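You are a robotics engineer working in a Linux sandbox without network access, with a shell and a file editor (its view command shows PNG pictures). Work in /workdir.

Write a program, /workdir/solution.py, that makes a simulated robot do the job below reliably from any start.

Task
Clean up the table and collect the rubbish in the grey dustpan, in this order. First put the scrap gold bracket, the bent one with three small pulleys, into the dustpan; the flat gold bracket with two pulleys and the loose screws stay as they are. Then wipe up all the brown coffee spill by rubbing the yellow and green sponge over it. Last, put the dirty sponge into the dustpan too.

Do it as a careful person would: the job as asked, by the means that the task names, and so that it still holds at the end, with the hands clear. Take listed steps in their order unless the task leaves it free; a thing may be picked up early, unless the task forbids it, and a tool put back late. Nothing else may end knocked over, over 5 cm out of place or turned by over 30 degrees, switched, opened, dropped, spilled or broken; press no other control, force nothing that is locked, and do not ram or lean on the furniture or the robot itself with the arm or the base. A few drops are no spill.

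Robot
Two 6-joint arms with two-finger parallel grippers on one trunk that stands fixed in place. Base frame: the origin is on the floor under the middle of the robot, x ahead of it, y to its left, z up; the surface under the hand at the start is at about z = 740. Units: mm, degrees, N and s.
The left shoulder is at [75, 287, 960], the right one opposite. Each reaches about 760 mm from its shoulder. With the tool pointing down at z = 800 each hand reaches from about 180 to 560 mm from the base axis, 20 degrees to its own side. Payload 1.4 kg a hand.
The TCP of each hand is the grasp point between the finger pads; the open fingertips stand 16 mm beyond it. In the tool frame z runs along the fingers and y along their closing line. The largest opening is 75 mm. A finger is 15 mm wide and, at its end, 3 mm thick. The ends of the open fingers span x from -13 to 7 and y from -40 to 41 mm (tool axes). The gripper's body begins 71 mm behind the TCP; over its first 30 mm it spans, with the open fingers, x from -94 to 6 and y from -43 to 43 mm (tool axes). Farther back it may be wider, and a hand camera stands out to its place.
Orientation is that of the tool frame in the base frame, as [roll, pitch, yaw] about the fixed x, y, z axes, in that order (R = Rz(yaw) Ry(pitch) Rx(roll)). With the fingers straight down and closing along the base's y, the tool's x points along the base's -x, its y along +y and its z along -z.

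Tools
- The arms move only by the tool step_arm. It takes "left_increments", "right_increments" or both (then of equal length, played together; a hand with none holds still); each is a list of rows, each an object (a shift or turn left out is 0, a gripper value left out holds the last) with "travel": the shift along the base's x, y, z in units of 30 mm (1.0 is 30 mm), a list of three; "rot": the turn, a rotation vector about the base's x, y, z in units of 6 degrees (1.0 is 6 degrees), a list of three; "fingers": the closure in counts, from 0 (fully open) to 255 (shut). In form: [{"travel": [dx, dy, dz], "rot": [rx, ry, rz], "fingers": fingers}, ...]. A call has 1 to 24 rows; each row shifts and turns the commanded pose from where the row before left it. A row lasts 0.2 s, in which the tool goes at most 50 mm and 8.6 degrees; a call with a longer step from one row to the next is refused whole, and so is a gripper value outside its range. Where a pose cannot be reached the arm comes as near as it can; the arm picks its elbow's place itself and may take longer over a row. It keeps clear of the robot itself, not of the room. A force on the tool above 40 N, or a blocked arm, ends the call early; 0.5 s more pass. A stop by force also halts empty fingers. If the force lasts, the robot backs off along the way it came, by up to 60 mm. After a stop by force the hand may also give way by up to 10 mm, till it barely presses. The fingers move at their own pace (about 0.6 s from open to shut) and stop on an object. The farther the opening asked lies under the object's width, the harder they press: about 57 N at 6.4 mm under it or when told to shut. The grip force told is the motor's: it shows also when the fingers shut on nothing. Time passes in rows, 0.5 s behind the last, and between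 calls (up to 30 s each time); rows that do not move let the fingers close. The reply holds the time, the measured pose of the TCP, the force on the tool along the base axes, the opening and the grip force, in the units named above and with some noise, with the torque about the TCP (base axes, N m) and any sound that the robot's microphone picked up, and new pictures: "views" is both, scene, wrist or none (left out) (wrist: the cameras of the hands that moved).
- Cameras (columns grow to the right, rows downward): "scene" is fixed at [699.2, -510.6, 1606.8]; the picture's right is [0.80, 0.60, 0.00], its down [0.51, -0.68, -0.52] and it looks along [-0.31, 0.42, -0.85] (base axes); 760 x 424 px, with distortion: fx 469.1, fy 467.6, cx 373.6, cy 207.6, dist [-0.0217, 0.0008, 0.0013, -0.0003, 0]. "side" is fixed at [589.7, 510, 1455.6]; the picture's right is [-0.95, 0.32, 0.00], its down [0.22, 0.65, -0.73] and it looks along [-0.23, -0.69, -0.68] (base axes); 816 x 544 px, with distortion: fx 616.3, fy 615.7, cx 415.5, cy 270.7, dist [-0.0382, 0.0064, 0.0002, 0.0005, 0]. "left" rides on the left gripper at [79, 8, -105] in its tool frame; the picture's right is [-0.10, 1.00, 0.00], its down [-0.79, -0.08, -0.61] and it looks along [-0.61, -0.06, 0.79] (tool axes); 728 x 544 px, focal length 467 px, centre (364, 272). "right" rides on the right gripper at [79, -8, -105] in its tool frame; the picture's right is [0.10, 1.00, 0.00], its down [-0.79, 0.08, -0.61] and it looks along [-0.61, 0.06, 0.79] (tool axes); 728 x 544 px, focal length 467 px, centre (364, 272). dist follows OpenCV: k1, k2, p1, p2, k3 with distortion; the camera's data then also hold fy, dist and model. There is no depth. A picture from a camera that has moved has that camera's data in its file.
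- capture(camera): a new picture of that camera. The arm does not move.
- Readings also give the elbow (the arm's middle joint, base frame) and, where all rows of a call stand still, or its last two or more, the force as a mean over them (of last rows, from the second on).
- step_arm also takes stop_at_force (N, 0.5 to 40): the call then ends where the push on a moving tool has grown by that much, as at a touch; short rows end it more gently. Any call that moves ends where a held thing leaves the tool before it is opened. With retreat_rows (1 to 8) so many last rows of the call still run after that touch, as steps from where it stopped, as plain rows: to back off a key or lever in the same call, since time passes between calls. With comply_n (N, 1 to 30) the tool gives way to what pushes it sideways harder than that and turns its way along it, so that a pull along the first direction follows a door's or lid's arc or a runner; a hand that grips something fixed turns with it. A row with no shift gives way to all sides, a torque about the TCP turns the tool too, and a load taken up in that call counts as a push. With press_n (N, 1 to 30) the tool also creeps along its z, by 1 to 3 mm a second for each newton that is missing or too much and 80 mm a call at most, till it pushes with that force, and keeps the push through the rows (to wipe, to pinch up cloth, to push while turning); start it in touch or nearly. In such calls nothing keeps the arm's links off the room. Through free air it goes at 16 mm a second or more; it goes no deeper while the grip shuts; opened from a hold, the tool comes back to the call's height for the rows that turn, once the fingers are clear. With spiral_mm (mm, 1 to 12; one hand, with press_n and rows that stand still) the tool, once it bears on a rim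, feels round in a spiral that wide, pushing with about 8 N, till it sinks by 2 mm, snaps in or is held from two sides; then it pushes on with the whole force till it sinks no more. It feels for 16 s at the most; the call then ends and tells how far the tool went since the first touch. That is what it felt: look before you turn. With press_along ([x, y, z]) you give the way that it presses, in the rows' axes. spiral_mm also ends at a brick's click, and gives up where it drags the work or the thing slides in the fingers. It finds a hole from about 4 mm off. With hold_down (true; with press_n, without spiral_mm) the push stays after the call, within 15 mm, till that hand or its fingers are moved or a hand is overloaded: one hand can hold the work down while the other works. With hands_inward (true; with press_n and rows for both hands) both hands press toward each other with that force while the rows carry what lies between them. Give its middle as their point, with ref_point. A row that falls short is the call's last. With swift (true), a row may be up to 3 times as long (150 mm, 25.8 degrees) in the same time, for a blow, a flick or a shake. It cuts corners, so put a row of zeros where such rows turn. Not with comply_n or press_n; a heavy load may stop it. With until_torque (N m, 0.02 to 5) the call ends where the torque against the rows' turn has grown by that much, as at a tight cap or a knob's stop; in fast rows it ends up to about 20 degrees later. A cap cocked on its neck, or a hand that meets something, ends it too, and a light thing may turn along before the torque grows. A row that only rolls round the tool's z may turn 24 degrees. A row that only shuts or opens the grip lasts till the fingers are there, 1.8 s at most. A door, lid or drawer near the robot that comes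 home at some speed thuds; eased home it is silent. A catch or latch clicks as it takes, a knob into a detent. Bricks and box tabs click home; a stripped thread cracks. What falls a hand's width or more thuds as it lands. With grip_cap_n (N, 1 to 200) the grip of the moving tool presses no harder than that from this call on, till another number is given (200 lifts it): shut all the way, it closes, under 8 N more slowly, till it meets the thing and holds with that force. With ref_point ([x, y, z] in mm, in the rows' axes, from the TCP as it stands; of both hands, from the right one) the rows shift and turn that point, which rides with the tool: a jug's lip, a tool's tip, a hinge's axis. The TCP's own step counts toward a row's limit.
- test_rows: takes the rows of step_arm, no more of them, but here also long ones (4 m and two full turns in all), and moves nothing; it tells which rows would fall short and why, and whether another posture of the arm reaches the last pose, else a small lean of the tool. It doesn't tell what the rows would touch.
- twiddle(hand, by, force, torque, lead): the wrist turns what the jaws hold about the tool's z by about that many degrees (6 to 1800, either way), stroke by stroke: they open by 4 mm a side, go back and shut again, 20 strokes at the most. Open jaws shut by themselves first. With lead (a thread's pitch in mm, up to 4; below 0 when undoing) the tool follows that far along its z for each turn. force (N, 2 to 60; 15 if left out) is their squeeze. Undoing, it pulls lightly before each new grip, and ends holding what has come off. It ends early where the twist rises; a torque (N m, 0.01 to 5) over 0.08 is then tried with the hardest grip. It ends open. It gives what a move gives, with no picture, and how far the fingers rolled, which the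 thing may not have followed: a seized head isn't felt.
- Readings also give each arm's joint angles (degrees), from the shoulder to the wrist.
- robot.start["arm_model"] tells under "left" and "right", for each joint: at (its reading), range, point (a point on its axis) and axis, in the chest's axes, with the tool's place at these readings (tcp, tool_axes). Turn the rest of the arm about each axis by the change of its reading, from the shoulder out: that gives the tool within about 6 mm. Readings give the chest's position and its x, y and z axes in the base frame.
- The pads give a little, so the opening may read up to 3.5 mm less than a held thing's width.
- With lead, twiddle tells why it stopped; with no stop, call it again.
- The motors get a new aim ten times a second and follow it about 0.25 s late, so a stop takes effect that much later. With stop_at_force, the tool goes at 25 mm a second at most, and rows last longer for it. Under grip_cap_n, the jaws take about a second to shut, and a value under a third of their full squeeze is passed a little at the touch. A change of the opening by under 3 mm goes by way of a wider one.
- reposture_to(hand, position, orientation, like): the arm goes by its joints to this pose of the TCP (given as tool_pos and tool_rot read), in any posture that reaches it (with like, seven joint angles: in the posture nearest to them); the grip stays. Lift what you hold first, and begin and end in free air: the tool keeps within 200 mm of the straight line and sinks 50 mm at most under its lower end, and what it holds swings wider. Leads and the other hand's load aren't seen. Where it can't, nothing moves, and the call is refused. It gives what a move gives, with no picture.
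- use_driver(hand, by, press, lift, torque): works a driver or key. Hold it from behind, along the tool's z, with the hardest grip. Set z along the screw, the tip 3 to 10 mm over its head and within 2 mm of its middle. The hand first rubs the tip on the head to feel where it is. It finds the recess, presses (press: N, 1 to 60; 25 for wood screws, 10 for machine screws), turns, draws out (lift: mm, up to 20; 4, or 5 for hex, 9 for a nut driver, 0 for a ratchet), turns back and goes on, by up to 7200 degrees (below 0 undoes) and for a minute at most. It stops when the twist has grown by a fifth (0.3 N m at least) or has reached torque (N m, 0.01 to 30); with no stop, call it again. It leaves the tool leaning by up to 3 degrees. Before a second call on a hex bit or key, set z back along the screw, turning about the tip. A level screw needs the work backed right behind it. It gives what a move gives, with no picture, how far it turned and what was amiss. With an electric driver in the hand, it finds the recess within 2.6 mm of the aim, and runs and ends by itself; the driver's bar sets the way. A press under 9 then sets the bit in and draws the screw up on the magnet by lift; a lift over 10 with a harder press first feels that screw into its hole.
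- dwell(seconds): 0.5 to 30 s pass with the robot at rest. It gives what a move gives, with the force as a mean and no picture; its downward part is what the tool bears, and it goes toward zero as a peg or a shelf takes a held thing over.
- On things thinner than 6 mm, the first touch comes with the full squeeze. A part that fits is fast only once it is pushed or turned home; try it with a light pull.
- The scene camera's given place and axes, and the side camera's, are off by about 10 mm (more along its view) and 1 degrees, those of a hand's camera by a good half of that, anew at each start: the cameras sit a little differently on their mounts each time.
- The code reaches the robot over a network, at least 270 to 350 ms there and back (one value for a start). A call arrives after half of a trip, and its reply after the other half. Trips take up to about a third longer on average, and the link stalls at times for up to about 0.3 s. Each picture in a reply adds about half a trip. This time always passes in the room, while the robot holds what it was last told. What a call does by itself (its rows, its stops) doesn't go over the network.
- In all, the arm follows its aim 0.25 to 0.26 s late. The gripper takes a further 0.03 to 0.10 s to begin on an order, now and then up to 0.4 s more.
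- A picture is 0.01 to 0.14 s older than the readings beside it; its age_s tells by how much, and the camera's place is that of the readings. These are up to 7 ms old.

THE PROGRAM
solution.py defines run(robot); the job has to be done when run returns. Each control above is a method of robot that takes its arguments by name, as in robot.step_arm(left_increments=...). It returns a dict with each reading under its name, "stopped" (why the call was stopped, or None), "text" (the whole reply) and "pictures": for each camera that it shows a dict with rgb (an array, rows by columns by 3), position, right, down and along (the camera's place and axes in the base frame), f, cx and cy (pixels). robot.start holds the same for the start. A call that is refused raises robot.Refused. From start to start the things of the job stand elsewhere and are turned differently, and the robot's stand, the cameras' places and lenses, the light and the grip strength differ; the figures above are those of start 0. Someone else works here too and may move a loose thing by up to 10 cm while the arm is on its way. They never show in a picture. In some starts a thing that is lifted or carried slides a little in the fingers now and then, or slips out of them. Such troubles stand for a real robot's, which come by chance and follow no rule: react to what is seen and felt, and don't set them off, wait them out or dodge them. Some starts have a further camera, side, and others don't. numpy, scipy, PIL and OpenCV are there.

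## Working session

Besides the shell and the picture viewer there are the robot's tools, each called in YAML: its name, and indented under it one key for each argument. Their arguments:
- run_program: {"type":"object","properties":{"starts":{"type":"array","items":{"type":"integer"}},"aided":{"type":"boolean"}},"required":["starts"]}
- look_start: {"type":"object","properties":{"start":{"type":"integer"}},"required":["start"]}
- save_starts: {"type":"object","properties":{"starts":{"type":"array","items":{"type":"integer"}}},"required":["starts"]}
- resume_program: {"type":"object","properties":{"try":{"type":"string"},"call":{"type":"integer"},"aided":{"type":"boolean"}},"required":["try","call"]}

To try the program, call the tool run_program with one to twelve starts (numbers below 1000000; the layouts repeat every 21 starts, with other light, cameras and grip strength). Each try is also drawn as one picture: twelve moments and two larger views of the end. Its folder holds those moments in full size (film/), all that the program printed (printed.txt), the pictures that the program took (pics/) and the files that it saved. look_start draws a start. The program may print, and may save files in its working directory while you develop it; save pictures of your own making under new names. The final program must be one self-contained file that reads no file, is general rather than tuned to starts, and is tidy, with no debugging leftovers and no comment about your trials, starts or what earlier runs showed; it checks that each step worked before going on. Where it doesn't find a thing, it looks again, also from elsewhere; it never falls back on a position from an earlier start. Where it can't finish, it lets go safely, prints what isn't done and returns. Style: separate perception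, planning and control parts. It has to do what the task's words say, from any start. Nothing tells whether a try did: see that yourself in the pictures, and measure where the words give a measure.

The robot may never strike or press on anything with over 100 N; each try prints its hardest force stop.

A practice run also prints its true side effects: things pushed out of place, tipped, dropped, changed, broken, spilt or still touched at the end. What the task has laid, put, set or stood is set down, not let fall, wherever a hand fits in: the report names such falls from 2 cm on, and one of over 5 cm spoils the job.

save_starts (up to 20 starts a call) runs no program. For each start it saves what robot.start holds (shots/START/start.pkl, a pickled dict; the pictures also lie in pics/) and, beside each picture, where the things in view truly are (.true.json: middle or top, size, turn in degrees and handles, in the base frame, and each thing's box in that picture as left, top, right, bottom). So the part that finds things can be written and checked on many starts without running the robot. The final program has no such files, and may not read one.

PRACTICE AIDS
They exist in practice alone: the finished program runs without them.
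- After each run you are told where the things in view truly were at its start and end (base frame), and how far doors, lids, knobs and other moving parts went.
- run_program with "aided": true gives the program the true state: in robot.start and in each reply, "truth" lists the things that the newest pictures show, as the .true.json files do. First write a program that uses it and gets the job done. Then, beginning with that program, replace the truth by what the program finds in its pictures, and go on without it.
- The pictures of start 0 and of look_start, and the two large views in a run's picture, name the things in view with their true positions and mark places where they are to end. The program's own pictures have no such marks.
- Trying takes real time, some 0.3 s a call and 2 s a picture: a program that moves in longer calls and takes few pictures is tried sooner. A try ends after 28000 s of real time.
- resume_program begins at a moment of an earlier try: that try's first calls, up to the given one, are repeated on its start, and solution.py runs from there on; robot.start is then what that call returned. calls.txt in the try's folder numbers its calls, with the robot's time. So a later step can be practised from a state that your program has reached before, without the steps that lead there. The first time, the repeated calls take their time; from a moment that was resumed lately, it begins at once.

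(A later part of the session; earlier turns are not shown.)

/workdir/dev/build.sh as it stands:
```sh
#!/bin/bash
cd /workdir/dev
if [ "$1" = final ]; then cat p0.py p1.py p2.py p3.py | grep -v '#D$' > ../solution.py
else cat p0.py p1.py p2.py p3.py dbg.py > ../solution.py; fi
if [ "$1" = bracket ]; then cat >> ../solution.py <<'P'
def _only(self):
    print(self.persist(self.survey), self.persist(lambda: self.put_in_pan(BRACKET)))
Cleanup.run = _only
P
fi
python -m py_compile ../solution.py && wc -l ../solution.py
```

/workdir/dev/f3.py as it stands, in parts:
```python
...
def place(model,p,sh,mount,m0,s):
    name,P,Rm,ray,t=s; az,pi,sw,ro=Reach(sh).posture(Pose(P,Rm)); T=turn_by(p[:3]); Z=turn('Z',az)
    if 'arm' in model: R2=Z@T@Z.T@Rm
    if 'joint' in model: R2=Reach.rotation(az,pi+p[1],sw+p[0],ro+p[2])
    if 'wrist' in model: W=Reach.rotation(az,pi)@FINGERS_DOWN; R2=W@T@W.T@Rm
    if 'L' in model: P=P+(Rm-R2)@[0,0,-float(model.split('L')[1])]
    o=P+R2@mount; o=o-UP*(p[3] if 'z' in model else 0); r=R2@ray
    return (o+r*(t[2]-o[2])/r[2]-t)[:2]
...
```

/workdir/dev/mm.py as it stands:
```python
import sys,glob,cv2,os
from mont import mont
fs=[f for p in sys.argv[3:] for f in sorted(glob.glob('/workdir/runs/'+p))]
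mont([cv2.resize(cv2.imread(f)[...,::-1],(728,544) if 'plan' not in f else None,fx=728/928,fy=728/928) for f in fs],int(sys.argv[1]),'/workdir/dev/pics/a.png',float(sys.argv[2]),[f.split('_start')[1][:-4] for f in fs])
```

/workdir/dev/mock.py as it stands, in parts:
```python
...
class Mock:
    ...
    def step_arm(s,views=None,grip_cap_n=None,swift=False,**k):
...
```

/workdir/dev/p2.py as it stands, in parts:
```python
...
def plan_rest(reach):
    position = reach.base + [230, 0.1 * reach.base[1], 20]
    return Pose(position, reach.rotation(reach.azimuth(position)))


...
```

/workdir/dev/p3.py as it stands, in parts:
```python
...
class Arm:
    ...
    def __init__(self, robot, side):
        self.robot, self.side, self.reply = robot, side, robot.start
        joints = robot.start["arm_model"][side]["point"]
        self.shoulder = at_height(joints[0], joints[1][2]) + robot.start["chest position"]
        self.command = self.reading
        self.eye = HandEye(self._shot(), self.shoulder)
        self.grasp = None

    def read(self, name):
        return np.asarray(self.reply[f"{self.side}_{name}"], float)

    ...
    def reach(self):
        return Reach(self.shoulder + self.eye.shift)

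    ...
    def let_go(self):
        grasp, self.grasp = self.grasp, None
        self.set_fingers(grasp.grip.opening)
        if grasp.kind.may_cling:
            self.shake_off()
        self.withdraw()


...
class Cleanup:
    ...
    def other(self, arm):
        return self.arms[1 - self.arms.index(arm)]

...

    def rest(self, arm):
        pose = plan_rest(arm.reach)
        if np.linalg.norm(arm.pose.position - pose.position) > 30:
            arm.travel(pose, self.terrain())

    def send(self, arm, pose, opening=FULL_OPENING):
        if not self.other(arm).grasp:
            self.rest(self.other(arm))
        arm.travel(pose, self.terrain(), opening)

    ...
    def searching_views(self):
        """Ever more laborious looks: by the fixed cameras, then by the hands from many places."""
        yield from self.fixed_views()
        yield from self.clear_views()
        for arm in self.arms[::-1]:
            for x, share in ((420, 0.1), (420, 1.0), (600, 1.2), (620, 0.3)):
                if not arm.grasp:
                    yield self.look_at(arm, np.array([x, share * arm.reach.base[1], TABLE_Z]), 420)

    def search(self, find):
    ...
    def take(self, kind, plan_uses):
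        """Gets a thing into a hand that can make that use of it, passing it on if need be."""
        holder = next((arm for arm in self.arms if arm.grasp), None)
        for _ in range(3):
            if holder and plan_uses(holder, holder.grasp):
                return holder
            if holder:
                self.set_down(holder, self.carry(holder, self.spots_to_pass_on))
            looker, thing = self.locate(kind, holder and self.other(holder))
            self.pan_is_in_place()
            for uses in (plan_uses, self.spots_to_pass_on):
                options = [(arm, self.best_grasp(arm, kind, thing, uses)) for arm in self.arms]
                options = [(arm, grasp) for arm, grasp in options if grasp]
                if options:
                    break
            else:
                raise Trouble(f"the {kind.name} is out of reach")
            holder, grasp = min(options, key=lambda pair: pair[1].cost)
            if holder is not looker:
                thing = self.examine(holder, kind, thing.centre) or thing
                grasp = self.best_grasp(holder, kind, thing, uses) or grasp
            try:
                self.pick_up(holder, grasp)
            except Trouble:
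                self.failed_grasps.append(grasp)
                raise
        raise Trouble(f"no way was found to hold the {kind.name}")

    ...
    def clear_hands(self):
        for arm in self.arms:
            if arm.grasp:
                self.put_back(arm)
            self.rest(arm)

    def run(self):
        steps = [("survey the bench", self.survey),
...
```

```bash
cd /workdir/dev; cat p2.py
```

```text
# --------------------------------------------------------------------------------------------------
# Planning
# --------------------------------------------------------------------------------------------------

def pads_on_middle(thing, poses, _opening):
    """Moves poses, without lifting them, to grip a thing's middle; gives them with their costs."""
    poses = poses.shifted((thing.centre - poses.position - poses.rotation @ PAD_MIDDLE) * LEVEL)
    top = thing.centre + thing.size[2] / 2 * UP
    return poses.shifted(poses.centring_shift(top)), 200 * poses.rotation[:, 2, 1] ** 2


def pads_on_tube(bracket, poses, opening):
    """Moves poses to grip as much of the bracket's tube as they can clear of its pulleys."""
    tube, _, *others = bracket.parts()
    end, outward = tube[4:].mean(axis=0), heading(bracket.yaw)
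    rise = poses.tip_rise(opening - TUBE_WIDTH)
    poses = poses.shifted((end - poses.position) * LEVEL - rise)
    for _ in range(5):
        fouling = poses.pad_depth(np.vstack(others)).max(axis=1) + PULLEY_CLEARANCE
        poses = poses.shifted(np.outer(fouling, outward))
        poses = poses.shifted(poses.centring_shift(end))
    unit = combinations(np.linspace(0, 1, 20), [0, 1], np.linspace(0, 1, 10))
    walls = tube[0] + unit @ (tube[[4, 2, 1]] - tube[0])
    held = np.mean(poses.pad_depth(walls - PULLEY_CLEARANCE * outward) > 0, axis=1)
    return poses.shifted(rise), 0.2 / (held + 0.02) ** 3


@dataclass(frozen=True)
class Grip:
    """A family of ways to set the fingers round a thing."""

    place_pads: Callable
    skews: range      # angles between the thing's length and the finger pads
    slants: range     # slopes of the closing line
    pitches: range    # leans of the fingers about the closing line
    opening: float    # of the fingers before they close
    tolerance: float  # of their place along the pads
    cost: float = 0.0


@dataclass(frozen=True)
class Kind:
    """How one kind of thing is recognised, gripped and laid in the dustpan."""

    name: str
    find: Callable
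    least_width: float  # of its outline
    tip_height: float   # of the fingertips over the table while they grip
    squeeze: float      # the opening asked while it is held, as a share of its width
    pan_places: tuple   # offsets from the dustpan's middle line
    grips: tuple
    may_cling: bool = False


BRACKET = Kind(
    "bracket", find_brackets, BENT_WIDTH, tip_height=0.0, squeeze=0.0, pan_places=(-56, 56),
    grips=(Grip(pads_on_tube, range(1), range(-35, 36, 7), range(-12, 43, 6),
                opening=40.0, tolerance=3.5),
           Grip(pads_on_middle, range(-36, 37, 12), range(-16, 17, 8), range(-10, 46, 5),
                opening=56.0, tolerance=6.0, cost=6.0),
           Grip(pads_on_middle, range(-90, 90, 10), range(-16, 17, 8), range(0, 49, 12),
                opening=FULL_OPENING, tolerance=6.0, cost=45.0)),
    may_cling=True)
SPONGE = Kind(
    "sponge", find_sponges, 0.0, tip_height=7.0, squeeze=0.56, pan_places=(-40, -20, 0, 20, 40),
    grips=(Grip(pads_on_middle, range(1), range(-8, 9, 4), range(-6, 31, 6),
                opening=FULL_OPENING, tolerance=10.0),))


class Reach:
    """The postures of one arm: azimuth, then pitch, swing and roll of the wrist."""

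    def __init__(self, base):
        self.base = base

    @staticmethod
    def rotation(azimuth, pitch=0.0, swing=0.0, roll=0.0):
        angles = np.stack(np.broadcast_arrays(azimuth, -pitch, swing, roll), axis=-1)
        return turn("ZYX", angles[..., :3]) @ turn("XYZ", angles[..., 1:] * UP) @ FINGERS_DOWN

    def azimuth(self, point):
        return bearing(point - self.base)

    def posture(self, pose):
        azimuth = self.azimuth(pose.position + pose.rotation @ WRIST)
        frame = self.rotation(azimuth) @ FINGERS_DOWN
        wrist = np.swapaxes(frame, -1, -2) @ pose.rotation @ FINGERS_DOWN
        pitch, swing, roll = Rotation.from_matrix(wrist).as_euler("YXZ", degrees=True).T
        return np.array([azimuth, -pitch, swing, roll])

    def slack(self, pose):
        """About how many mm are left before the arm is stretched or a joint is at its stop."""
        azimuth, pitch, swing, roll = self.posture(pose)
        wrist = pose.position + pose.rotation @ WRIST
        out = apart(wrist, self.base) - SHOULDER_OFFSET - WRIST_LINK * np.sin(np.radians(pitch))
        up = wrist[..., 2] - self.base[2] + WRIST_LINK * np.cos(np.radians(pitch))
        span = np.hypot(out, up)
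        cosine = (span ** 2 + FOREARM ** 2 - UPPER_ARM ** 2) / (2 * span * FOREARM)
        forearm = np.degrees(np.arctan2(up, out) - np.arccos(np.clip(cosine, -1, 1)))
        angles = [69 - np.abs(azimuth), 87 - np.abs(76.2 + forearm - pitch), 75 - np.abs(swing),
                  116 - np.abs(roll)]
        return np.min([510 - span, out - 120, 3 * np.min(angles, axis=0)], axis=0)

    def strain(self, *poses):
        """The cost of working at these poses; infinite where one is out of reach."""
        slack = np.min([self.slack(pose) for pose in poses], axis=0)
        return np.where(slack < 2, np.inf, np.maximum(30 - slack, 0) ** 2 / 25)

    def drawn_in(self, pose):
        """The pose, moved toward the shoulder if it is out of reach."""
        inward = -heading(self.posture(pose)[0])
        options = (pose.shifted(distance * inward) for distance in range(0, 100, 4))
        return next((option for option in options if self.slack(option) > 0), pose)


class Terrain:
    """How high the things on the bench reach, with sloping margins round them."""

    def __init__(self, pan, clutter, things=(), with_handle=True):
        points = BENCH.points()
        walls = pan.heights(points, with_handle) if pan else np.full(BENCH.shape, PAN_HANDLE_TOP)
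        loose = clutter & ~grown(walls > 0, 3)
        self.solids = walls + CLUTTER_HEIGHT * grown(opened(loose, 6), 2) * (walls == 0)
        # A cord is too fine to be seen whole; it may run on beside whatever is seen.
        self.fringes = CORD_HEIGHT * grown(loose, SNAG_GAP / BENCH.cell)
        heights = walls + CLUTTER_HEIGHT * loose
        for thing in things:
            heights = np.maximum(heights, thing.size[2] * (thing.inside(points) > 0))
        heights = cv2.dilate(np.float32(heights), disc(1))
        for step in range(10):
            neighbours = disc(1) if step % 2 else np.ones((3, 3), np.uint8)
            heights = np.maximum(heights, cv2.dilate(heights, neighbours) - 2 * BENCH.cell)
        self.heights, self.clutter = heights, points[clutter]

    def snag(self, thing):
        """The direction from a thing's middle to what lies against it; it fades with the gap."""
        gaps = -thing.inside(self.clutter)
        near = self.clutter[gaps < SNAG_GAP]
        if len(near) < 7:
            return np.zeros(3)
        return heading(bearing(near.mean(axis=0) - thing.centre)) * (1 - gaps.min() / SNAG_GAP)

    def depth(self, pose, body, least=0.0):
        """How deep points of the tool dip into the terrain, which is taken as at least so high."""
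        points = pose.to_base(body)
        heights = np.maximum(BENCH.sample(self.heights, points), least)
        return np.max(TABLE_Z + heights - points[..., 2], axis=-1)

    def hindrance(self, pose, opening):
        """The cost of closing the fingers where a wall, a bulky thing or perhaps a cord is."""
        swept = [finger_points(width, side) for width in np.arange(opening, 0, -5)
                 for side in (-1, 1)]
        points = pose.to_base(np.vstack(swept))
        solid, fringe = (np.max(TABLE_Z + BENCH.sample(layer, points) - points[..., 2], axis=-1)
                         for layer in (self.solids, self.fringes))
        return 100 * (solid > 10) + np.maximum(fringe, 0)


@dataclass
class Grasp:
    """A pose of the hand round a thing that rests on the bench."""

    kind: Kind
    grip: Grip
    thing: Thing
    pose: Pose
    cost: float = 0.0

    @property
    def squeezed(self):
        return self.kind.squeeze * self.thing.size[1]

    def load(self):
        return self.pose.to_tool(self.thing.points(5))

    def poses_for(self, centres, yaws):
        """The hand's poses when the thing is stood at these places with these directions."""
        turns = turn("XYZ", np.multiply.outer(yaws - self.thing.yaw, UP))
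        shifts = (centres - self.thing.centre) * LEVEL
        return self.pose.turned(turns, self.thing.centre).shifted(shifts)

    def moved(self, centre, yaw, cost=0.0):
        thing = replace(self.thing, centre=at_height(centre, self.thing.centre[2]), yaw=yaw)
        return replace(self, thing=thing, pose=self.poses_for(centre, yaw), cost=cost)


def visiting_strain(reach, pose):
    """The cost of coming down to a pose, touching the bench there and leaving again."""
    return reach.strain(pose.shifted(-15 * UP), pose.shifted(25 * UP), pose.drawn_back(70))


def plan_grasps(reach, kind, thing, terrain, failures=()):
    """The grasps that an arm can reach, from the cheapest on; those like a failed one cost more."""
    line_of_sight = np.outer(np.linspace(0.3, 0.9, 7), CAMERA)
    grasps = []
    for grip in kind.grips:
        offset, flip, slant, pitch = combinations(grip.skews, [0, 180], grip.slants, grip.pitches).T
        angles = np.column_stack([thing.yaw + offset + flip, slant, -pitch])
        poses = Pose(np.zeros_like(angles), turn("ZXY", angles) @ FINGERS_DOWN)
        body = hand_points(grip.opening)
        poses.position[:, 2] = TABLE_Z + kind.tip_height - poses.to_base(body)[..., 2].min(axis=1)
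        poses, costs = grip.place_pads(thing, poses, grip.opening)
        costs += grip.cost + 0.008 * (pitch - 6) ** 2 + 0.015 * slant ** 2 + 0.25 * np.abs(offset)
        costs += np.maximum(terrain.depth(poses, body) + kind.tip_height, 0)
        costs += 0.3 * np.maximum(terrain.depth(poses, line_of_sight), 0)
        costs += visiting_strain(reach, poses) + terrain.hindrance(poses, grip.opening)
        # The end that is not held swings as the fingers close, and would drag a cord along.
        costs -= 0.9 * (poses.position - thing.centre) @ terrain.snag(thing)
        for failed in failures:
            alike = np.linalg.norm(poses.rotation - failed.pose.rotation, axis=(1, 2)) < 0.3
            costs += (failed.grip == grip) * (3.0 + 4.0 * alike)
        grasps += [Grasp(kind, grip, thing, poses[index], costs[index])
                   for index in np.flatnonzero(np.isfinite(costs))]
    return sorted(grasps, key=lambda grasp: grasp.cost)


def plan_set_downs(reach, grasp, places, terrain):
    """The ways to stand a held thing at one of the places, from the cheapest on."""
    index, yaws = combinations(range(len(places)), range(-180, 180, 15)).T
    centres = places[np.int32(index)]
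    poses = grasp.poses_for(centres, grasp.thing.yaw + yaws)
    body = np.vstack([hand_points(grasp.grip.opening), grasp.load()])
    costs = visiting_strain(reach, poses) + 0.01 * np.abs(reach.posture(poses)[3])
    strays = [(0 * UP, 1.0)] + [(14 * heading(yaw), 0.3) for yaw in range(0, 360, 90)]
    for stray, weight in strays:
        costs += weight * np.maximum(terrain.depth(poses.shifted(stray), body) - PAN_FLOOR, 0)
    return [grasp.moved(centres[index], grasp.thing.yaw + yaws[index], costs[index])
            for index in np.argsort(costs)[:60] if np.isfinite(costs[index])]


def pan_places(pan, kind):
    return pan.to_base(combinations([38, 28, 46], kind.pan_places, [0]))


def free_places(terrain, near):
    """The roomiest places on the bench round a place, on the robot's side of it."""
    places = near + combinations(range(-90, 1, 30), range(-150, 151, 25), [0])
    room = np.array([radius * heading(yaw) for radius in (25, 55) for yaw in range(0, 360, 20)])
    crowding = BENCH.sample(terrain.heights, places[:, None] + room).max(axis=1)
    return places[np.argsort(crowding + 0.05 * apart(places, near))[:8]]


def kept_off(places, body, obstacle, side, gap):
    """The places, moved to one side as far as a body round them needs to clear an obstacle."""
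    limit = np.max(obstacle @ side) + gap - np.min(body @ side)
    return places + np.multiply.outer(np.maximum(limit - places @ side, 0), side)


def plan_zigzags(grasp, yaw, spill, pan, gap):
    """For each side of the dustpan's handle: a hub, a place to come down at, and the stroke ends.

    The sponge fits under the handle, but it cannot be lowered or lifted there.
    """
    axes = turn("Z", yaw)
    low, high = np.min(spill.dirt @ axes, axis=0), np.max(spill.dirt @ axes, axis=0)
    span = np.maximum((high - low - grasp.thing.size) / 2 + WIPE_OVERLAP, [12, 25, 0])
    zigzag = ((low + high) / 2 + combinations([-1, 0, 1], [-1, 1], [0]) * span) @ axes.T
    pose, handle = grasp.poses_for(np.zeros(3), yaw), pan.parts()[1]
    body = pose.to_base(np.vstack([hand_points(grasp.squeezed), grasp.load()]))
    body = body[body[:, 2] < TABLE_Z + PAN_HANDLE_TOP + 12]
    tall = body[body[:, 2] > TABLE_Z + PAN_HANDLE_BOTTOM - 8]
    for side, way_in in ((0, 0), (180, 180), (90, 180), (270, 180)):
        away = heading(pan.yaw + side)
        hub = kept_off(spill.centre, tall, handle, away, HANDLE_GAPS[0])
        entry = kept_off(hub, body, handle, heading(pan.yaw + way_in), 30)
        # Brushed from the side the handle swings a little; pushed on its end it would shift the
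        # pan. So strokes that come close to it go straight in and out again.
        wide, close = (kept_off(zigzag, tall, handle, away, width) for width
                       in (2 * HANDLE_GAPS[0] - gap, max(gap, 6) if side == way_in else gap))
        ends = [[out, end, out] if apart(out, end) > 1 else end for out, end in zip(wide, close)]
        if apart(hub, spill.centre) < SPONGE_SIZE[0]:
            yield np.vstack([hub, entry, *ends])


@dataclass
class Wipe:
    entry: Pose
    stroke_ends: Pose
    cost: float


def plan_wipe(reach, grasp, yaw, zigzag, dirt, ground):
    """Draws a zigzag in toward its hub until it is in reach and clear of what lies on the bench."""
    hub, ends = zigzag[0], zigzag[1:]
    options = hub + np.multiply.outer(np.linspace(0, 1, 9), ends - hub)
    poses = grasp.poses_for(options.reshape(-1, 3), np.full(options.size // 3, yaw))
    strains = reach.strain(poses.shifted(-WIPE_DEPTH * UP)).reshape(options.shape[:2])
    depths = np.maximum(ground.depth(poses, hand_points(grasp.squeezed)),
                        ground.depth(poses, grasp.load()) - 1).reshape(strains.shape)
    free = np.logical_and.accumulate(np.isfinite(strains) & (depths <= 0))
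    if not free[-1, 0]:
        return None
    chosen = free.sum(axis=0) - 1, np.arange(len(ends))
    overlap = np.max([Thing(end, yaw, grasp.thing.size).inside(dirt)
                      for end in options[chosen][1:]], axis=0)
    missed = np.clip(WIPE_OVERLAP - overlap, 0, 2 * WIPE_OVERLAP)
    poses = grasp.poses_for(options[chosen], np.full(len(ends), yaw))
    roll = np.abs(reach.posture(poses)[3]).mean()
    cost = missed.max() + 5 * missed.mean() + strains[chosen].max() + 0.02 * roll
    return Wipe(poses[0], poses[1:], cost)


def plan_wipes(reach, grasp, spill, pan, gap, ground):
    """Zigzags that carry the sponge out over what is left of a spill, from the cheapest on."""
    yaws = grasp.thing.yaw + np.arange(-180, 180, 15)
    slacks = reach.slack(grasp.poses_for(spill.centre, yaws))
    wipes = [plan_wipe(reach, grasp, yaw, zigzag, spill.dirt, ground)
             for yaw in yaws[slacks > -20] for zigzag in plan_zigzags(grasp, yaw, spill, pan, gap)]
    return sorted(filter(None, wipes), key=lambda wipe: wipe.cost)


def choose_grasp(grasps, plan_uses):
    """The grasp that is cheapest together with the best use that can be made of it."""
    best = None
    for grasp in grasps[:40]:
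        if best is not None and grasp.cost > best.cost - 1:
            break
        for use in plan_uses(grasp)[:1]:
            if best is None or grasp.cost + use.cost < best.cost:
                best = replace(grasp, cost=grasp.cost + use.cost)
    return best


def plan_look(reach, mount, target, distance, aside=0.0, rolls=(0,)):
    """The steepest pose from which the hand's camera sees a place beyond the fingertips."""
    sight = turn("Y", -22 + 14 * abs(aside)) @ UP + [0, aside, 0]
    pitch, roll, farther = combinations(range(-20, 56, 5), rolls, [0, 40, 80, 140, 220, 320]).T
    rotations = reach.rotation(reach.azimuth(target), pitch, -15 * np.sin(np.radians(roll)), roll)
    offsets = mount + np.outer(distance + farther, sight)
    poses = Pose(target - np.einsum("nij,nj->ni", rotations, offsets), rotations)
    slopes = np.degrees(np.arccos(-(rotations @ sight)[:, 2] / np.linalg.norm(sight)))
    too_low = poses.position[:, 2] < TABLE_Z + 90
    costs = slopes + 0.15 * (farther + np.abs(roll)) + 10 * np.maximum(10 - reach.slack(poses), 0)
    return poses[np.argmin(costs + 500 * too_low)]


def plan_rest(reach):
    position = reach.base + [230, 0.1 * reach.base[1], 20]
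    return Pose(position, reach.rotation(reach.azimuth(position)))


def plan_travel(reach, start, goal, body, terrain):
    """Poses along the straight way to a goal, raised where the terrain requires it."""
    first, last = reach.posture(start), reach.posture(goal)
    count = 2 + int(max(apart(start.position, goal.position) / 20, np.abs(last - first).max() / 7))
    poses = Pose(np.linspace(start.position, goal.position, count),
                 reach.rotation(*np.linspace(first, last, count).T))
    lifts = np.maximum(terrain.depth(poses, body, CLUTTER_HEIGHT) + TRAVEL_CLEARANCE, 0)
    poses = poses.shifted(np.outer(maximum_filter1d(lifts, 5), UP))
    return [reach.drawn_in(poses[index]) for index in range(count)]


def plan_rows(start, poses, stride):
    """Cuts a way into poses that lie no more than one row apart."""
    steps = []
    for pose in poses:
        shift, rotation = start.way_to(pose)
        count = 1 + int(max(np.linalg.norm(shift) / stride, np.linalg.norm(rotation) / 8))
        steps += [Pose(start.position + share * shift, turn_by(share * rotation) @ start.rotation)
                  for share in np.arange(1, count + 1) / count]
        start = pose
    return steps
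```

```bash
cd /workdir; sed -n '150,176p;186,200p;216,226p;290,322p' runs/070_start145/calls.txt | tr '\n' ';'; echo; cd dev; python mm.py 3 0.8 '070_start145/pics/031_side.png' '070_start145/pics/037_side.png' '070_start145/pics/062_side.png' '070_start145/pics/161_right.png' '070_start145/pics/298_right.png' '070_start145/pics/306_side.png' '070_start145/pics/315_left.png' '070_start145/pics/316_side.png' '070_start145/pics/387_side.png'; cat ../runs/070_start145/pics/315_left.json | head -c 800
```

```text
150 263.4 s step_arm;151 264.4 s step_arm;152 265.4 s step_arm;153 266.4 s step_arm;154 267.6 s step_arm;155 268.6 s step_arm;156 269.6 s step_arm;157 270.6 s step_arm;158 272.4 s step_arm;159 274.6 s step_arm;160 274.9 s capture;161 277.4 s step_arm;162 278.5 s step_arm;163 279.1 s capture;164 279.7 s capture;165 303.4 s step_arm;166 304.8 s step_arm;167 305.8 s step_arm;168 307.3 s step_arm;169 308.5 s step_arm;170 309.7 s step_arm;171 310.7 s step_arm;172 311.7 s step_arm;173 312.7 s step_arm;174 313.7 s step_arm;175 314.7 s step_arm;176 315.7 s step_arm;186 330.3 s step_arm;187 331.1 s capture;188 334.3 s step_arm;189 335.3 s step_arm;190 336.7 s step_arm;191 337.9 s step_arm;192 338.9 s step_arm;193 339.9 s step_arm;194 340.9 s step_arm;195 341.9 s step_arm;196 342.9 s step_arm;197 343.9 s step_arm;198 344.9 s step_arm;199 346.0 s step_arm;200 347.6 s step_arm;216 367.1 s step_arm;217 368.7 s step_arm;218 369.9 s step_arm;219 371.3 s step_arm;220 372.7 s step_arm;221 373.7 s step_arm;222 375.1 s step_arm;223 376.5 s step_arm;224 377.5 s step_arm;225 379.1 s step_arm;226 380.5 s step_arm;290 480.8 s step_arm;291 481.8 s reposture_to;292 483.0 s step_arm;293 484.0 s reposture_to;294 485.2 s step_arm;295 486.2 s reposture_to;296 487.4 s step_arm;297 488.4 s reposture_to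;298 489.6 s step_arm;299 490.7 s reposture_to;300 491.9 s step_arm;301 492.9 s reposture_to;302 494.1 s step_arm;303 495.1 s reposture_to;304 496.3 s step_arm;305 497.6 s step_arm;306 498.9 s step_arm;307 500.2 s step_arm;308 501.5 s step_arm;309 502.8 s step_arm;310 504.1 s step_arm;311 505.4 s step_arm;312 506.7 s step_arm;313 508.0 s step_arm;314 509.3 s step_arm;315 510.6 s step_arm;316 511.9 s step_arm;317 513.2 s step_arm;318 514.5 s step_arm;319 515.8 s step_arm;320 517.1 s step_arm;321 519.2 s step_arm;322 520.2 s reposture_to;
{"position": [229.3, -152.8, 916.7], "right": [0.4694, 0.8829, -0.0078], "down": [0.3258, -0.165, 0.9309], "along": [0.8206, -0.4395, -0.3652], "f": 467.3, "cx": 364.0, "cy": 272.0, "age_s": 0.127}
```

View /workdir/dev/pics/a.png

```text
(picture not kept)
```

```bash
cd /workdir/dev; sed -n 1,175p p0.py
```

```text
"""Cleans up a workbench with a two-armed robot.

The bent three-pulley bracket goes into the dustpan, the coffee is rubbed up with the sponge, and
the sponge follows the bracket. Units are mm, degrees and N, in the robot's base frame.
"""
from contextlib import suppress
from dataclasses import dataclass, replace
from typing import Callable

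import cv2
import numpy as np
from scipy.ndimage import maximum_filter1d
from scipy.optimize import least_squares, minimize
from scipy.spatial.transform import Rotation

TABLE_Z = 740.0
WORK_LOW, WORK_HIGH = np.array([220.0, -640.0]), np.array([790.0, 520.0])
UP = np.array([0.0, 0.0, 1.0])
LEVEL = np.array([1.0, 1.0, 0.0])

# The arm's links, and places on the hand in tool axes.
SHOULDER_OFFSET, UPPER_ARM, FOREARM, WRIST_LINK = 20.0, 264.0, 252.3, 74.0
FINGERS_DOWN = np.diag([-1.0, 1.0, -1.0])
WRIST = np.array([-44.3, 0.0, -166.0])
WRIST_MOTORS = np.array([[0.0, 0.0, -WRIST_LINK], [0.0, 0.0, 0.0], [-70.0, 0.0, 0.0]])
CAMERA = np.array([79.0, 0.0, -105.0])
PAD_MIDDLE = np.array([-4.0, 0.0, 4.0])
# The edges of a finger's pad: outward normal and distance from the TCP.
PAD_EDGES = np.array([[1, 0, 0, 7.5], [0, 0, 1, 16], [-0.81, 0, 0.585, 19.1]])
OPEN_FINGERTIPS = np.array([[8.0, -40.0, 16.0], [8.0, 40.0, 16.0]])
FULL_OPENING = 75.0
# Cuts through a finger: z, least x, greatest x, thickness.
FINGER_CUTS = np.array([[-64, -92, 9, 28], [-46, -92, 9, 26], [-20, -38, 8, 15], [16, -12, 7, 3]])

SPONGE_SIZE = (94.0, 64.0, 32.0)
SPONGE_CORNER = 7.5
BRACKET_SIZE = (56.0, 28.0, 27.0)
# The bent bracket's outline is wider than this, the flat one's slimmer.
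BENT_WIDTH = 21.0
# Its sheet metal as ranges of x, y and z: first the square tube at one end, then that tube's lug.
BRACKET_BOXES = (((0, 25), (3, 11.5), (0, 13.5)), ((24, 27), (4, 11), (13, 20)),
                 ((-11, -3), (3, 4), (0, 21)), ((-11, -3), (3, 11), (21, 22)),
                 ((-27, 0), (3, 4), (7, 14)), ((-26, -16), (-8, 3), (7, 8)),
                 ((-3, 8), (-13, 3), (12, 13)), ((-12, 0), (-2, 3), (1, 13)))
BRACKET_PULLEYS = ((-1, -9, 16), (-21, -5, 4))
PULLEY_RADIUS, TUBE_WIDTH = 7.2, 8.5
# The tilts and rolls in which it can come to rest.
BRACKET_RESTS = ((0, 0), (0, -90), (8, 167), (10, 54))
CLUTTER_HEIGHT, CORD_HEIGHT = 22.0, 15.0

# The dustpan in its own axes: x runs from the handle to the lip, z up from the table.
PAN_FRONT, PAN_LIP, PAN_SLOPE, PAN_BACK, PAN_HANDLE = 171.0, 129.0, 8.0, -43.0, -171.0
PAN_HALF_WIDTH, PAN_HANDLE_HALF_WIDTH = 121.0, 12.0
PAN_FLOOR, PAN_WALL, PAN_HANDLE_BOTTOM, PAN_HANDLE_TOP = 3.0, 55.0, 41.0, 64.0

# Leaning fingers skid outward on the bench; going this last stretch straight down makes up for it.
PLUMB_STRETCH = 10.0
PINCH_STEP = 5.0
RANGE_DOUBT = 3.0
PULLEY_CLEARANCE = 4.0
SNAG_GAP = 22.0
HOVER_CLEARANCE = 20.0
TRAVEL_CLEARANCE = 25.0
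LIFT_HEIGHT = 72.0
WIPE_OVERLAP = 16.0
# The gap left to the dustpan's handle; it narrows with each pass that leaves coffee under it.
HANDLE_GAPS = (18.0, -2.0, -15.0, -20.0)
# How far under the table's surface the soft arm is aimed while it rubs.
WIPE_DEPTH = 12.0
PINCH_FORCE, GRIP_FORCE = 6.0, 25.0
ROWS_PER_CALL = 24
ATTEMPTS = 8


# --------------------------------------------------------------------------------------------------
# Geometry
# --------------------------------------------------------------------------------------------------

def turn(axes, angles):
    """Rotation matrices for angles about moving axes, such as "ZXY"."""
    return Rotation.from_euler(axes, angles, degrees=True).as_matrix()


def turn_by(vector):
    return Rotation.from_rotvec(vector, degrees=True).as_matrix()


def heading(yaw):
    return np.array([np.cos(np.radians(yaw)), np.sin(np.radians(yaw)), 0.0])


def bearing(offset):
    return np.degrees(np.arctan2(offset[..., 1], offset[..., 0]))


def apart(a, b):
    """The distance between places as seen from above."""
    return np.linalg.norm(np.asarray(a)[..., :2] - np.asarray(b)[..., :2], axis=-1)


def nearest(things, place):
    return min(things, key=lambda thing: apart(thing.centre, place), default=None)


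def skew(a, b):
    """The signed angle between two lines, given by their directions."""
    return (a - b + 90) % 180 - 90


def at_height(point, z):
    return np.array([point[0], point[1], z], float)


def combinations(*values):
    return np.stack(np.meshgrid(*values, indexing="ij"), -1).reshape(-1, len(values)).astype(float)


def in_work_area(point):
    return bool(np.all(point[:2] > WORK_LOW) and np.all(point[:2] < WORK_HIGH))


def flat_area(points):
    return cv2.contourArea(np.float32(points[:, :2]))


def flat_hull(points):
    return points[cv2.convexHull(np.float32(points[:, :2]), returnPoints=False)[:, 0]]


def widened(corners, margin):
    """The corners of a convex part that has grown sideways by a margin."""
    rim = np.array([margin * heading(yaw) for yaw in range(0, 360, 45)])
    return np.vstack(corners + rim[:, None]) if margin else corners


class Grid:
    """A top-down raster of a part of the table: rows run along x, columns along y."""

    def __init__(self, low, high, cell):
        self.low, self.cell = np.asarray(low, float), cell
        self.shape = tuple(np.ceil((high - self.low) / cell).astype(int))
        self.xy = self.low + cell * np.moveaxis(np.indices(self.shape), 0, -1)

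    def points(self, z=TABLE_Z):
        return np.dstack([self.xy, np.full(self.shape, z)])

    def filled(self, outline):
        corners = np.rint((outline[:, :2] - self.low) / self.cell)[:, ::-1].astype(np.int32, "C")
        return cv2.fillConvexPoly(np.zeros(self.shape, np.uint8), corners, 1) > 0

    def sample(self, layer, points):
        index = np.rint((points[..., :2] - self.low) / self.cell).astype(int)
        index = np.clip(index, 0, np.array(self.shape) - 1)
        return layer[index[..., 0], index[..., 1]]


BENCH = Grid(WORK_LOW, WORK_HIGH, 2.5)


@dataclass
class Pose:
    """A pose of the tool, or a stack of them."""

    position: np.ndarray
    rotation: np.ndarray

    def __getitem__(self, index):
        return Pose(self.position[index], self.rotation[index])

    def shifted(self, shift):
        return Pose(self.position + shift, self.rotation)

    def turned(self, rotation, about):
        return Pose(about + rotation @ (self.position - about), rotation @ self.rotation)
```

```bash
cd /workdir; sed -n '262,345p' runs/070_start145/calls.txt | sed 's/ s / /; s/step_arm/s/; s/reposture_to/R/' | tr '\n' ';'; cat > solution.py <<'E'
def run(robot):
    print(robot.start["text"][:1500])
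    for _ in range(4):
        r = robot.step_arm(left_increments=[{"travel": [0, 0, -0.25]}] * 2)
        print([l for l in r["text"].split("\n") if not l.startswith(("right_", "chest", "left_ft", "left_mo"))])
E
```

```text
262 436.9 s;263 440.1 s;264 441.1 s;265 444.0 s;266 449.3 s;267 449.6 capture;268 450.1 capture;269 456.1 s;270 458.0 s;271 459.0 R;272 460.6 s;273 461.7 R;274 463.5 s;275 464.5 R;276 465.5 s;277 466.0 capture;278 467.6 s;279 468.6 R;280 469.8 s;281 470.8 R;282 472.0 s;283 473.0 R;284 474.2 s;285 475.2 R;286 476.4 s;287 477.4 R;288 478.6 s;289 479.6 R;290 480.8 s;291 481.8 R;292 483.0 s;293 484.0 R;294 485.2 s;295 486.2 R;296 487.4 s;297 488.4 R;298 489.6 s;299 490.7 R;300 491.9 s;301 492.9 R;302 494.1 s;303 495.1 R;304 496.3 s;305 497.6 s;306 498.9 s;307 500.2 s;308 501.5 s;309 502.8 s;310 504.1 s;311 505.4 s;312 506.7 s;313 508.0 s;314 509.3 s;315 510.6 s;316 511.9 s;317 513.2 s;318 514.5 s;319 515.8 s;320 517.1 s;321 519.2 s;322 520.2 R;323 522.0 s;324 523.0 R;325 524.6 s;326 525.6 R;327 526.6 s;328 527.1 capture;329 528.7 s;330 529.7 R;331 530.9 s;332 531.9 R;333 533.1 s;334 534.1 R;335 535.3 s;336 536.3 R;337 537.5 s;338 538.5 R;339 539.7 s;340 540.7 R;341 541.7 s;342 542.7 R;343 543.7 s;344 544.8 R;345 545.8 s;
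```

resume_program:
  try: "070_start145"
  call: 292

```text
start 145: the program ran to its end; ended at 487 s after 4 calls; force stops 0; side effects: dust sponge is still touched; picture: runs/071_start145/film.png
truly, at the start (base frame, mm): three pulley bracket middle [602.0, -179.0, 753.0], turned 77.0 degrees; dustpan middle [395.0, -232.0, 772.0], turned -90.0 degrees; sponge middle [346.0, 137.0, 756.0]; 7 mm pan head screw middle [542.0, 27.0, 742.0], turned -39.0 degrees; 7 mm pan head screw middle [549.0, 53.0, 742.0], turned 179.0 degrees; 8 mm pan head screw middle [556.0, 53.0, 746.0], turned 52.0 degrees; 7 mm pan head screw middle [554.0, 37.0, 742.0], turned 114.0 degrees; 12.2 mm crowned washer middle [557.0, 52.0, 743.0], turned -19.0 degrees; 6 mm pan head screw middle [567.0, 31.0, 742.0], turned 79.0 degrees; dial cord pulley middle [570.0, 122.0, 749.0], turned to -0.0 degrees (shut 0.0, open 360.0); 13 mm flat washer middle [573.0, 29.0, 740.0], turned -39.0 degrees; dial cord pulley middle [596.0, -200.0, 744.0], turned to 0.0 degrees (shut 0.0, open 360.0); dial cord pulley middle [609.0, -184.0, 756.0], turned to -0.0 degrees (shut 0.0, open 360.0); 7 mm pan head screw middle [577.0, -4.0, 742.0], turned 147.0 degrees; 6 mm pan head screw middle [580.0, 15.0, 742.0], turned 149.0 degrees; two pulley bracket middle [579.0, 110.0, 746.0], turned -90.0 degrees
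truly, at the end (base frame, mm): three pulley bracket middle [438.0, -223.0, 757.0], turned 91.0 degrees; dustpan middle [384.0, -182.0, 772.0], turned -93.0 degrees; sponge middle [348.0, -226.0, 854.0]; dial cord pulley middle [446.0, -225.0, 760.0], turned to 16.4 degrees (shut 0.0, open 360.0); dial cord pulley middle [436.0, -244.0, 748.0], turned to -0.0 degrees (shut 0.0, open 360.0); sorting tray middle [578.0, -335.0, 750.0], turned -90.0 degrees; snapped dial cord middle [597.0, -46.0, 751.0]; split washer middle [579.0, -16.0, 740.0], turned -28.0 degrees; 7 mm pan head screw middle [542.0, 27.0, 742.0], turned -39.0 degrees; 7 mm pan head screw middle [577.0, -4.0, 742.0], turned 147.0 degrees; 6 mm pan head screw middle [602.0, -12.0, 744.0], turned -68.0 degrees; 7 mm pan head screw middle [554.0, 37.0, 742.0], turned 114.0 degrees; dial cord spring middle [614.0, -27.0, 742.0], turned -19.0 degrees; 7 mm pan head screw middle [600.0, -6.0, 742.0], turned -25.0 degrees; 7 mm pan head screw middle [585.0, 12.0, 742.0], turned 1.0 degrees; 6 mm pan head screw middle [580.0, 15.0, 742.0], turned 149.0 degrees
truly, parts that move: dial cord pulley turns from 0 (shut) to 360 (open) degrees: -0 at the start, -0 to -0 on the way, -0 at the end; dial cord pulley turns from 0 (shut) to 360 (open) degrees: 0 at the start, 0 to 0 on the way, 0 at the end; dial cord pulley turns from 0 (shut) to 360 (open) degrees: -0 at the start, -0 to -0 on the way, -0 at the end; dial cord pulley turns from 0 (shut) to 360 (open) degrees: -0 at the start, -0 to -0 on the way, -0 at the end; dial cord pulley turns from 0 (shut) to 360 (open) degrees: -0 at the start, -0 to -0 on the way, -0 at the end; receiver band knob turns from 0 (shut) to 120 (open) degrees: 0 at the start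, 0 to 0 on the way, 0 at the end; dial cord pulley turns from 0 (shut) to 360 (open) degrees: 14.2 at the start, 14.2 to 16.7 on the way, 16.7 at the end; dial cord pulley turns from 0 (shut) to 360 (open) degrees: -0 at the start, -0 to -0 on the way, -0 at the end
t_width: 37.3
left_grip_force: 6.8
left_joint angles: [64.0, 67.9, 0.0, 25.9, 59.4, 107.2, 37.7]
left_elbow: [176.8, 62.7, 1059.8]
left hand out of reach, approached as far as the arm can: row 2 (row 2: the arm would meet the other arm; short by 5.0 mm and 0.0 degrees)
right_tool_pos: [304.1, -339.8, 976.2]
right_tool_rot: [-178.8, 5.3, 172.0]
right_ft_force: [-0.6, 1.3, -0.9]
right_moment: [-0.02, -0.03, -0.01]
right_width: 75.1
right_grip_force: 0.0
right_joint angles: [-8.4, -0.8, 0.0, 105.5, 69.9, 91.1, -0.5]
right_elbow: [76.5, -299.7, 1223.8]
left joints allow a turn about the tool's z of: [0.0, -80.0]
chest position: [-0.1, -0.1, 960.2]
chest axes: [[1.0, 0.0, 0.0], [0.0, 1.0, 0.0], [0.0, 0.0, 1.0]]
['t: 484.0', 'left_tool_pos: [340.3, -220.5, 872.0]', 'left_tool_rot: [-175.6, 31.2, 159.0]', 'left_width: 37.3', 'left_grip_force: 6.8', 'left_joint angles: [64.0, 67.9, 0.0, 25.9, 59.4, 107.2, 37.7]', 'left_elbow: [176.8, 62.7, 1059.8]', 'left hand out of reach, approached as far as the arm can: row 1 (row 1: the arm would meet the other arm; short by 8.0 mm and 0.0 degrees)', "left joints allow a turn about the tool's z of: [0.0, -80.0]"]
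['t: 485.0', 'left_tool_pos: [340.3, -220.5, 872.0]', 'left_tool_rot: [-175.6, 31.2, 159.0]', 'left_width: 37.3', 'left_grip_force: 6.8', 'left_joint angles: [64.0, 68.0, 0.0, 25.9, 59.4, 107.2, 37.7]', 'left_elbow: [176.8, 62.7, 1059.8]', 'left hand out of reach, approached as far as the arm can: row 1 (row 1: the arm would meet the other arm; short by 7.0 mm and 0.0 degrees)', "left joints allow a turn about the tool's z of: [0.0, -80.0]"]
['t: 486.0', 'left_tool_pos: [340.3, -220.5, 872.0]', 'left_tool_rot: [-175.6, 31.2, 159.0]', 'left_width: 37.3', 'left_grip_force: 6.3', 'left_joint angles: [64.0, 68.0, 0.0, 25.8, 59.4, 107.2, 37.7]', 'left_elbow: [176.8, 62.7, 1059.8]', 'left hand out of reach, approached as far as the arm can: row 1 (row 1: the arm would meet the other arm; short by 7.0 mm and 0.0 degrees)', "left joints allow a turn about the tool's z of: [0.0, -80.0]"]
['t: 487.0', 'left_tool_pos: [340.3, -220.5, 872.0]', 'left_tool_rot: [-175.6, 31.2, 159.0]', 'left_width: 37.3', 'left_grip_force: 6.9', 'left_joint angles: [64.0, 68.0, 0.0, 25.8, 59.4, 107.2, 37.7]', 'left_elbow: [176.8, 62.7, 1059.8]', 'left hand out of reach, approached as far as the arm can: row 1 (row 1: the arm would meet the other arm; short by 8.0 mm and 0.0 degrees)', "left joints allow a turn about the tool's z of: [0.0, -80.0]"]
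```

```bash
cd /workdir/dev; python - <<'E'
def sub(f, a, b):
    s = open(f).read(); assert s.count(a) == 1, (f, a, s.count(a)); open(f, 'w').write(s.replace(a, b))
sub('p0.py', 'TRAVEL_CLEARANCE = 25.0\n', 'TRAVEL_CLEARANCE = 25.0\nHAND_SPACING = 240.0\n')
sub('p2.py', '''def plan_rest(reach):
    position = reach.base + [230, 0.1 * reach.base[1], 20]
''', '''def plan_rest(reach, shunned):
    """A raised pose before the shoulder, or as far aside of it as the other hand's places need."""
    position, outward = reach.base + [230, 0.1 * reach.base[1], 20], np.sign(reach.base[1])
    crowding = max(outward * (place[1] - position[1]) + HAND_SPACING for place in shunned)
    position[1] += outward * max(crowding, 0)
''')
sub('p3.py', '''    def rest(self, arm):
        pose = plan_rest(arm.reach)
''', '''    def rest(self, arm, *shunned):
        pose = plan_rest(arm.reach, [self.other(arm).pose.position, *shunned])
''')
sub('p3.py', '            self.rest(self.other(arm))\n', '            self.rest(self.other(arm), pose.position)\n')
sub('p3.py', '''        self.grasp = None

    def read(''', '''        self.grasp = None
        self.setbacks_with_grasp = 0

    def read(''')
sub('p3.py', '''        grasp, self.grasp = self.grasp, None
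''', '''        grasp, self.grasp, self.setbacks_with_grasp = self.grasp, None, 0
''')
sub('p3.py', '''            if holder and plan_uses(holder, holder.grasp):
''', '''            if holder and holder.setbacks_with_grasp < 2 and plan_uses(holder, holder.grasp):
''')
sub('p3.py', '''            if not arm.grasp:
                arm.eye.sag = 0.0
''', '''            if arm.grasp:
                arm.setbacks_with_grasp += 1
            else:
                arm.eye.sag = 0.0
''')
E
grep -n "plan_rest\|self.rest(" p*.py; ./build.sh; cat tr.sh; sed -n 1,40p mock.py
```

```text
p2.py:337:def plan_rest(reach, shunned):
p3.py:246:        pose = plan_rest(arm.reach, [self.other(arm).pose.position, *shunned])
p3.py:252:            self.rest(self.other(arm), pose.position)
p3.py:274:            self.rest(arm)
p3.py:629:            self.rest(arm)
1911 ../solution.py
#!/bin/bash
# tr.sh RUN from to : call lines
sed 's/ hand out of reach, approached as far as the arm can/ OOR/; s/array(//g; s/  */ /g; s/\[ /[/g; s/ \]/]/g' /workdir/runs/$1/trace.txt | awk -v a=$2 -v b=$3 '$1!="#"{n=$1} n>=a && n<=b' | grep -v '^# pan\|^# resync' | cut -c1-${4:-170}
"""python mock.py START[:event,event] ... ; events: slipB slipS slipW slipP moveB moveS movePan noside nosponge film"""
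import sys,os,time,traceback,numpy as np,cv2
from mont import load
from pan import truthof
src=open('/workdir/solution.py').read(); import tempfile; os.chdir(tempfile.mkdtemp(prefix='mock'))
import types; S=types.ModuleType('S'); sys.modules['S']=S; exec(compile(src,'/workdir/solution.py','exec'),S.__dict__)
from S import *
note=getattr(S,"note",lambda *a:0)
np.set_printoptions(precision=0,suppress=True)
class Mock:
    class Refused(Exception): pass
    def __init__(s,i,ev):
        st=s.st=load(i); s.ev=set(ev); s.n=0; s.hits=0; s.rng=np.random.default_rng(i)
        tp,tb,ts=(truthof(i,n) for n in('dustpan','three pulley bracket','sponge'))
        s.pan=Dustpan(at_height(tp['centre'],740),tp['yaw']); c=st['pictures']['scene']; v=View(c,c['position'],picture_axes(c))
        c=st['pictures'].get('side',c); v=View(c,c['position'],picture_axes(c)); sp=find_spills(v)[0]; off=(sp.centre-[462,18,740]+25)%50-25
        g=Grid(sp.centre[:2]-80,sp.centre[:2]+80,2.0).points().reshape(-1,3); s.dirt=np.array([p for p in g if cv2.pointPolygonTest(np.float32(sp.outline[:,:2]),(float(p[0]),float(p[1])),False)>0])-off
        s.T={'B':Thing(np.array(tb['centre'],float),tb['yaw']-16,(52,24,27),True,bracket_shape((0,0))),'S':Thing(np.array(ts['centre'],float),find_sponges(v)[0].yaw,SPONGE_SIZE)}
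        s.flat=Thing(sp.centre-off+[168,92,5],90,(60,13,10))
        if 'nosponge' in ev: s.T['S'].centre[1]=1500
        s.cmd={h:Pose(np.array(st[h+'_tool_pos']),turn('xyz',st[h+'_tool_rot'])) for h in('left','right')}; s.pose=dict(s.cmd); s.w={h:75. for h in s.cmd}; s.ask=dict(s.w); s.held={}
        s.mount={h:(s.cmd[h].to_tool(np.array(st['pictures'][h]['position'])),s.cmd[h].rotation.T@picture_axes(st['pictures'][h])) for h in s.cmd}
        s.reach={h:Reach(at_height(st['arm_model'][h]['point'][0],st['arm_model'][h]['point'][1][2])+st['chest position']) for h in s.cmd}
        s.start=dict(st,**s.reply([n for n in st['pictures'] if not(n=='side' and 'noside' in ev)]))
    def render(s,n):
        c=dict(s.st['pictures'][n])
        if n in s.cmd:
            p=s.pose[n]; A=p.rotation@s.mount[n][1]; c.update(position=p.position+p.rotation@s.mount[n][0],right=A[:,0],down=A[:,1],along=A[:,2])
        v=View.__new__(View); v.origin,v.axes=np.array(c['position']),picture_axes(c); v.focal=np.array([c['f'],c.get('fy',c['f'])]); v.middle=np.array([c['cx'],c['cy']])-.5; v.radial=np.array(c.get('dist',(0,0)))[:2]
        im=np.full(c['rgb'].shape,180,np.uint8); v.visible=np.zeros(im.shape[:2],np.uint8)
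        def draw(P,col):
            if ((P-v.origin)@v.axes[:,2]).max()>20: im[v.silhouette(P)>0]=col
        for p,u in zip(s.dirt,v.project(s.dirt).clip(-99,2000)): cv2.circle(im,(int(u[0]),int(u[1])),int(np.clip(2/max(v.pixel_size(p),.1),1,20)),(90,45,12),-1)
        for P,col in zip(s.pan.parts(),((110,116,124),(110,116,124),(45,46,49))): draw(P,col)
        draw(s.flat.points(),(150,135,70))
        for k,t in s.T.items():
            P=t.points(); [draw(q,(170,155,60) if k=='S' else (150,135,70)) for q in t.parts() or [P]]
            if k=='S': draw(P[1::2],(35,80,50))
        if n in s.cmd:
            for sd in(-1,1): draw(s.pose[n].to_base(finger_points(s.w[n],sd)),(30,30,30))
```

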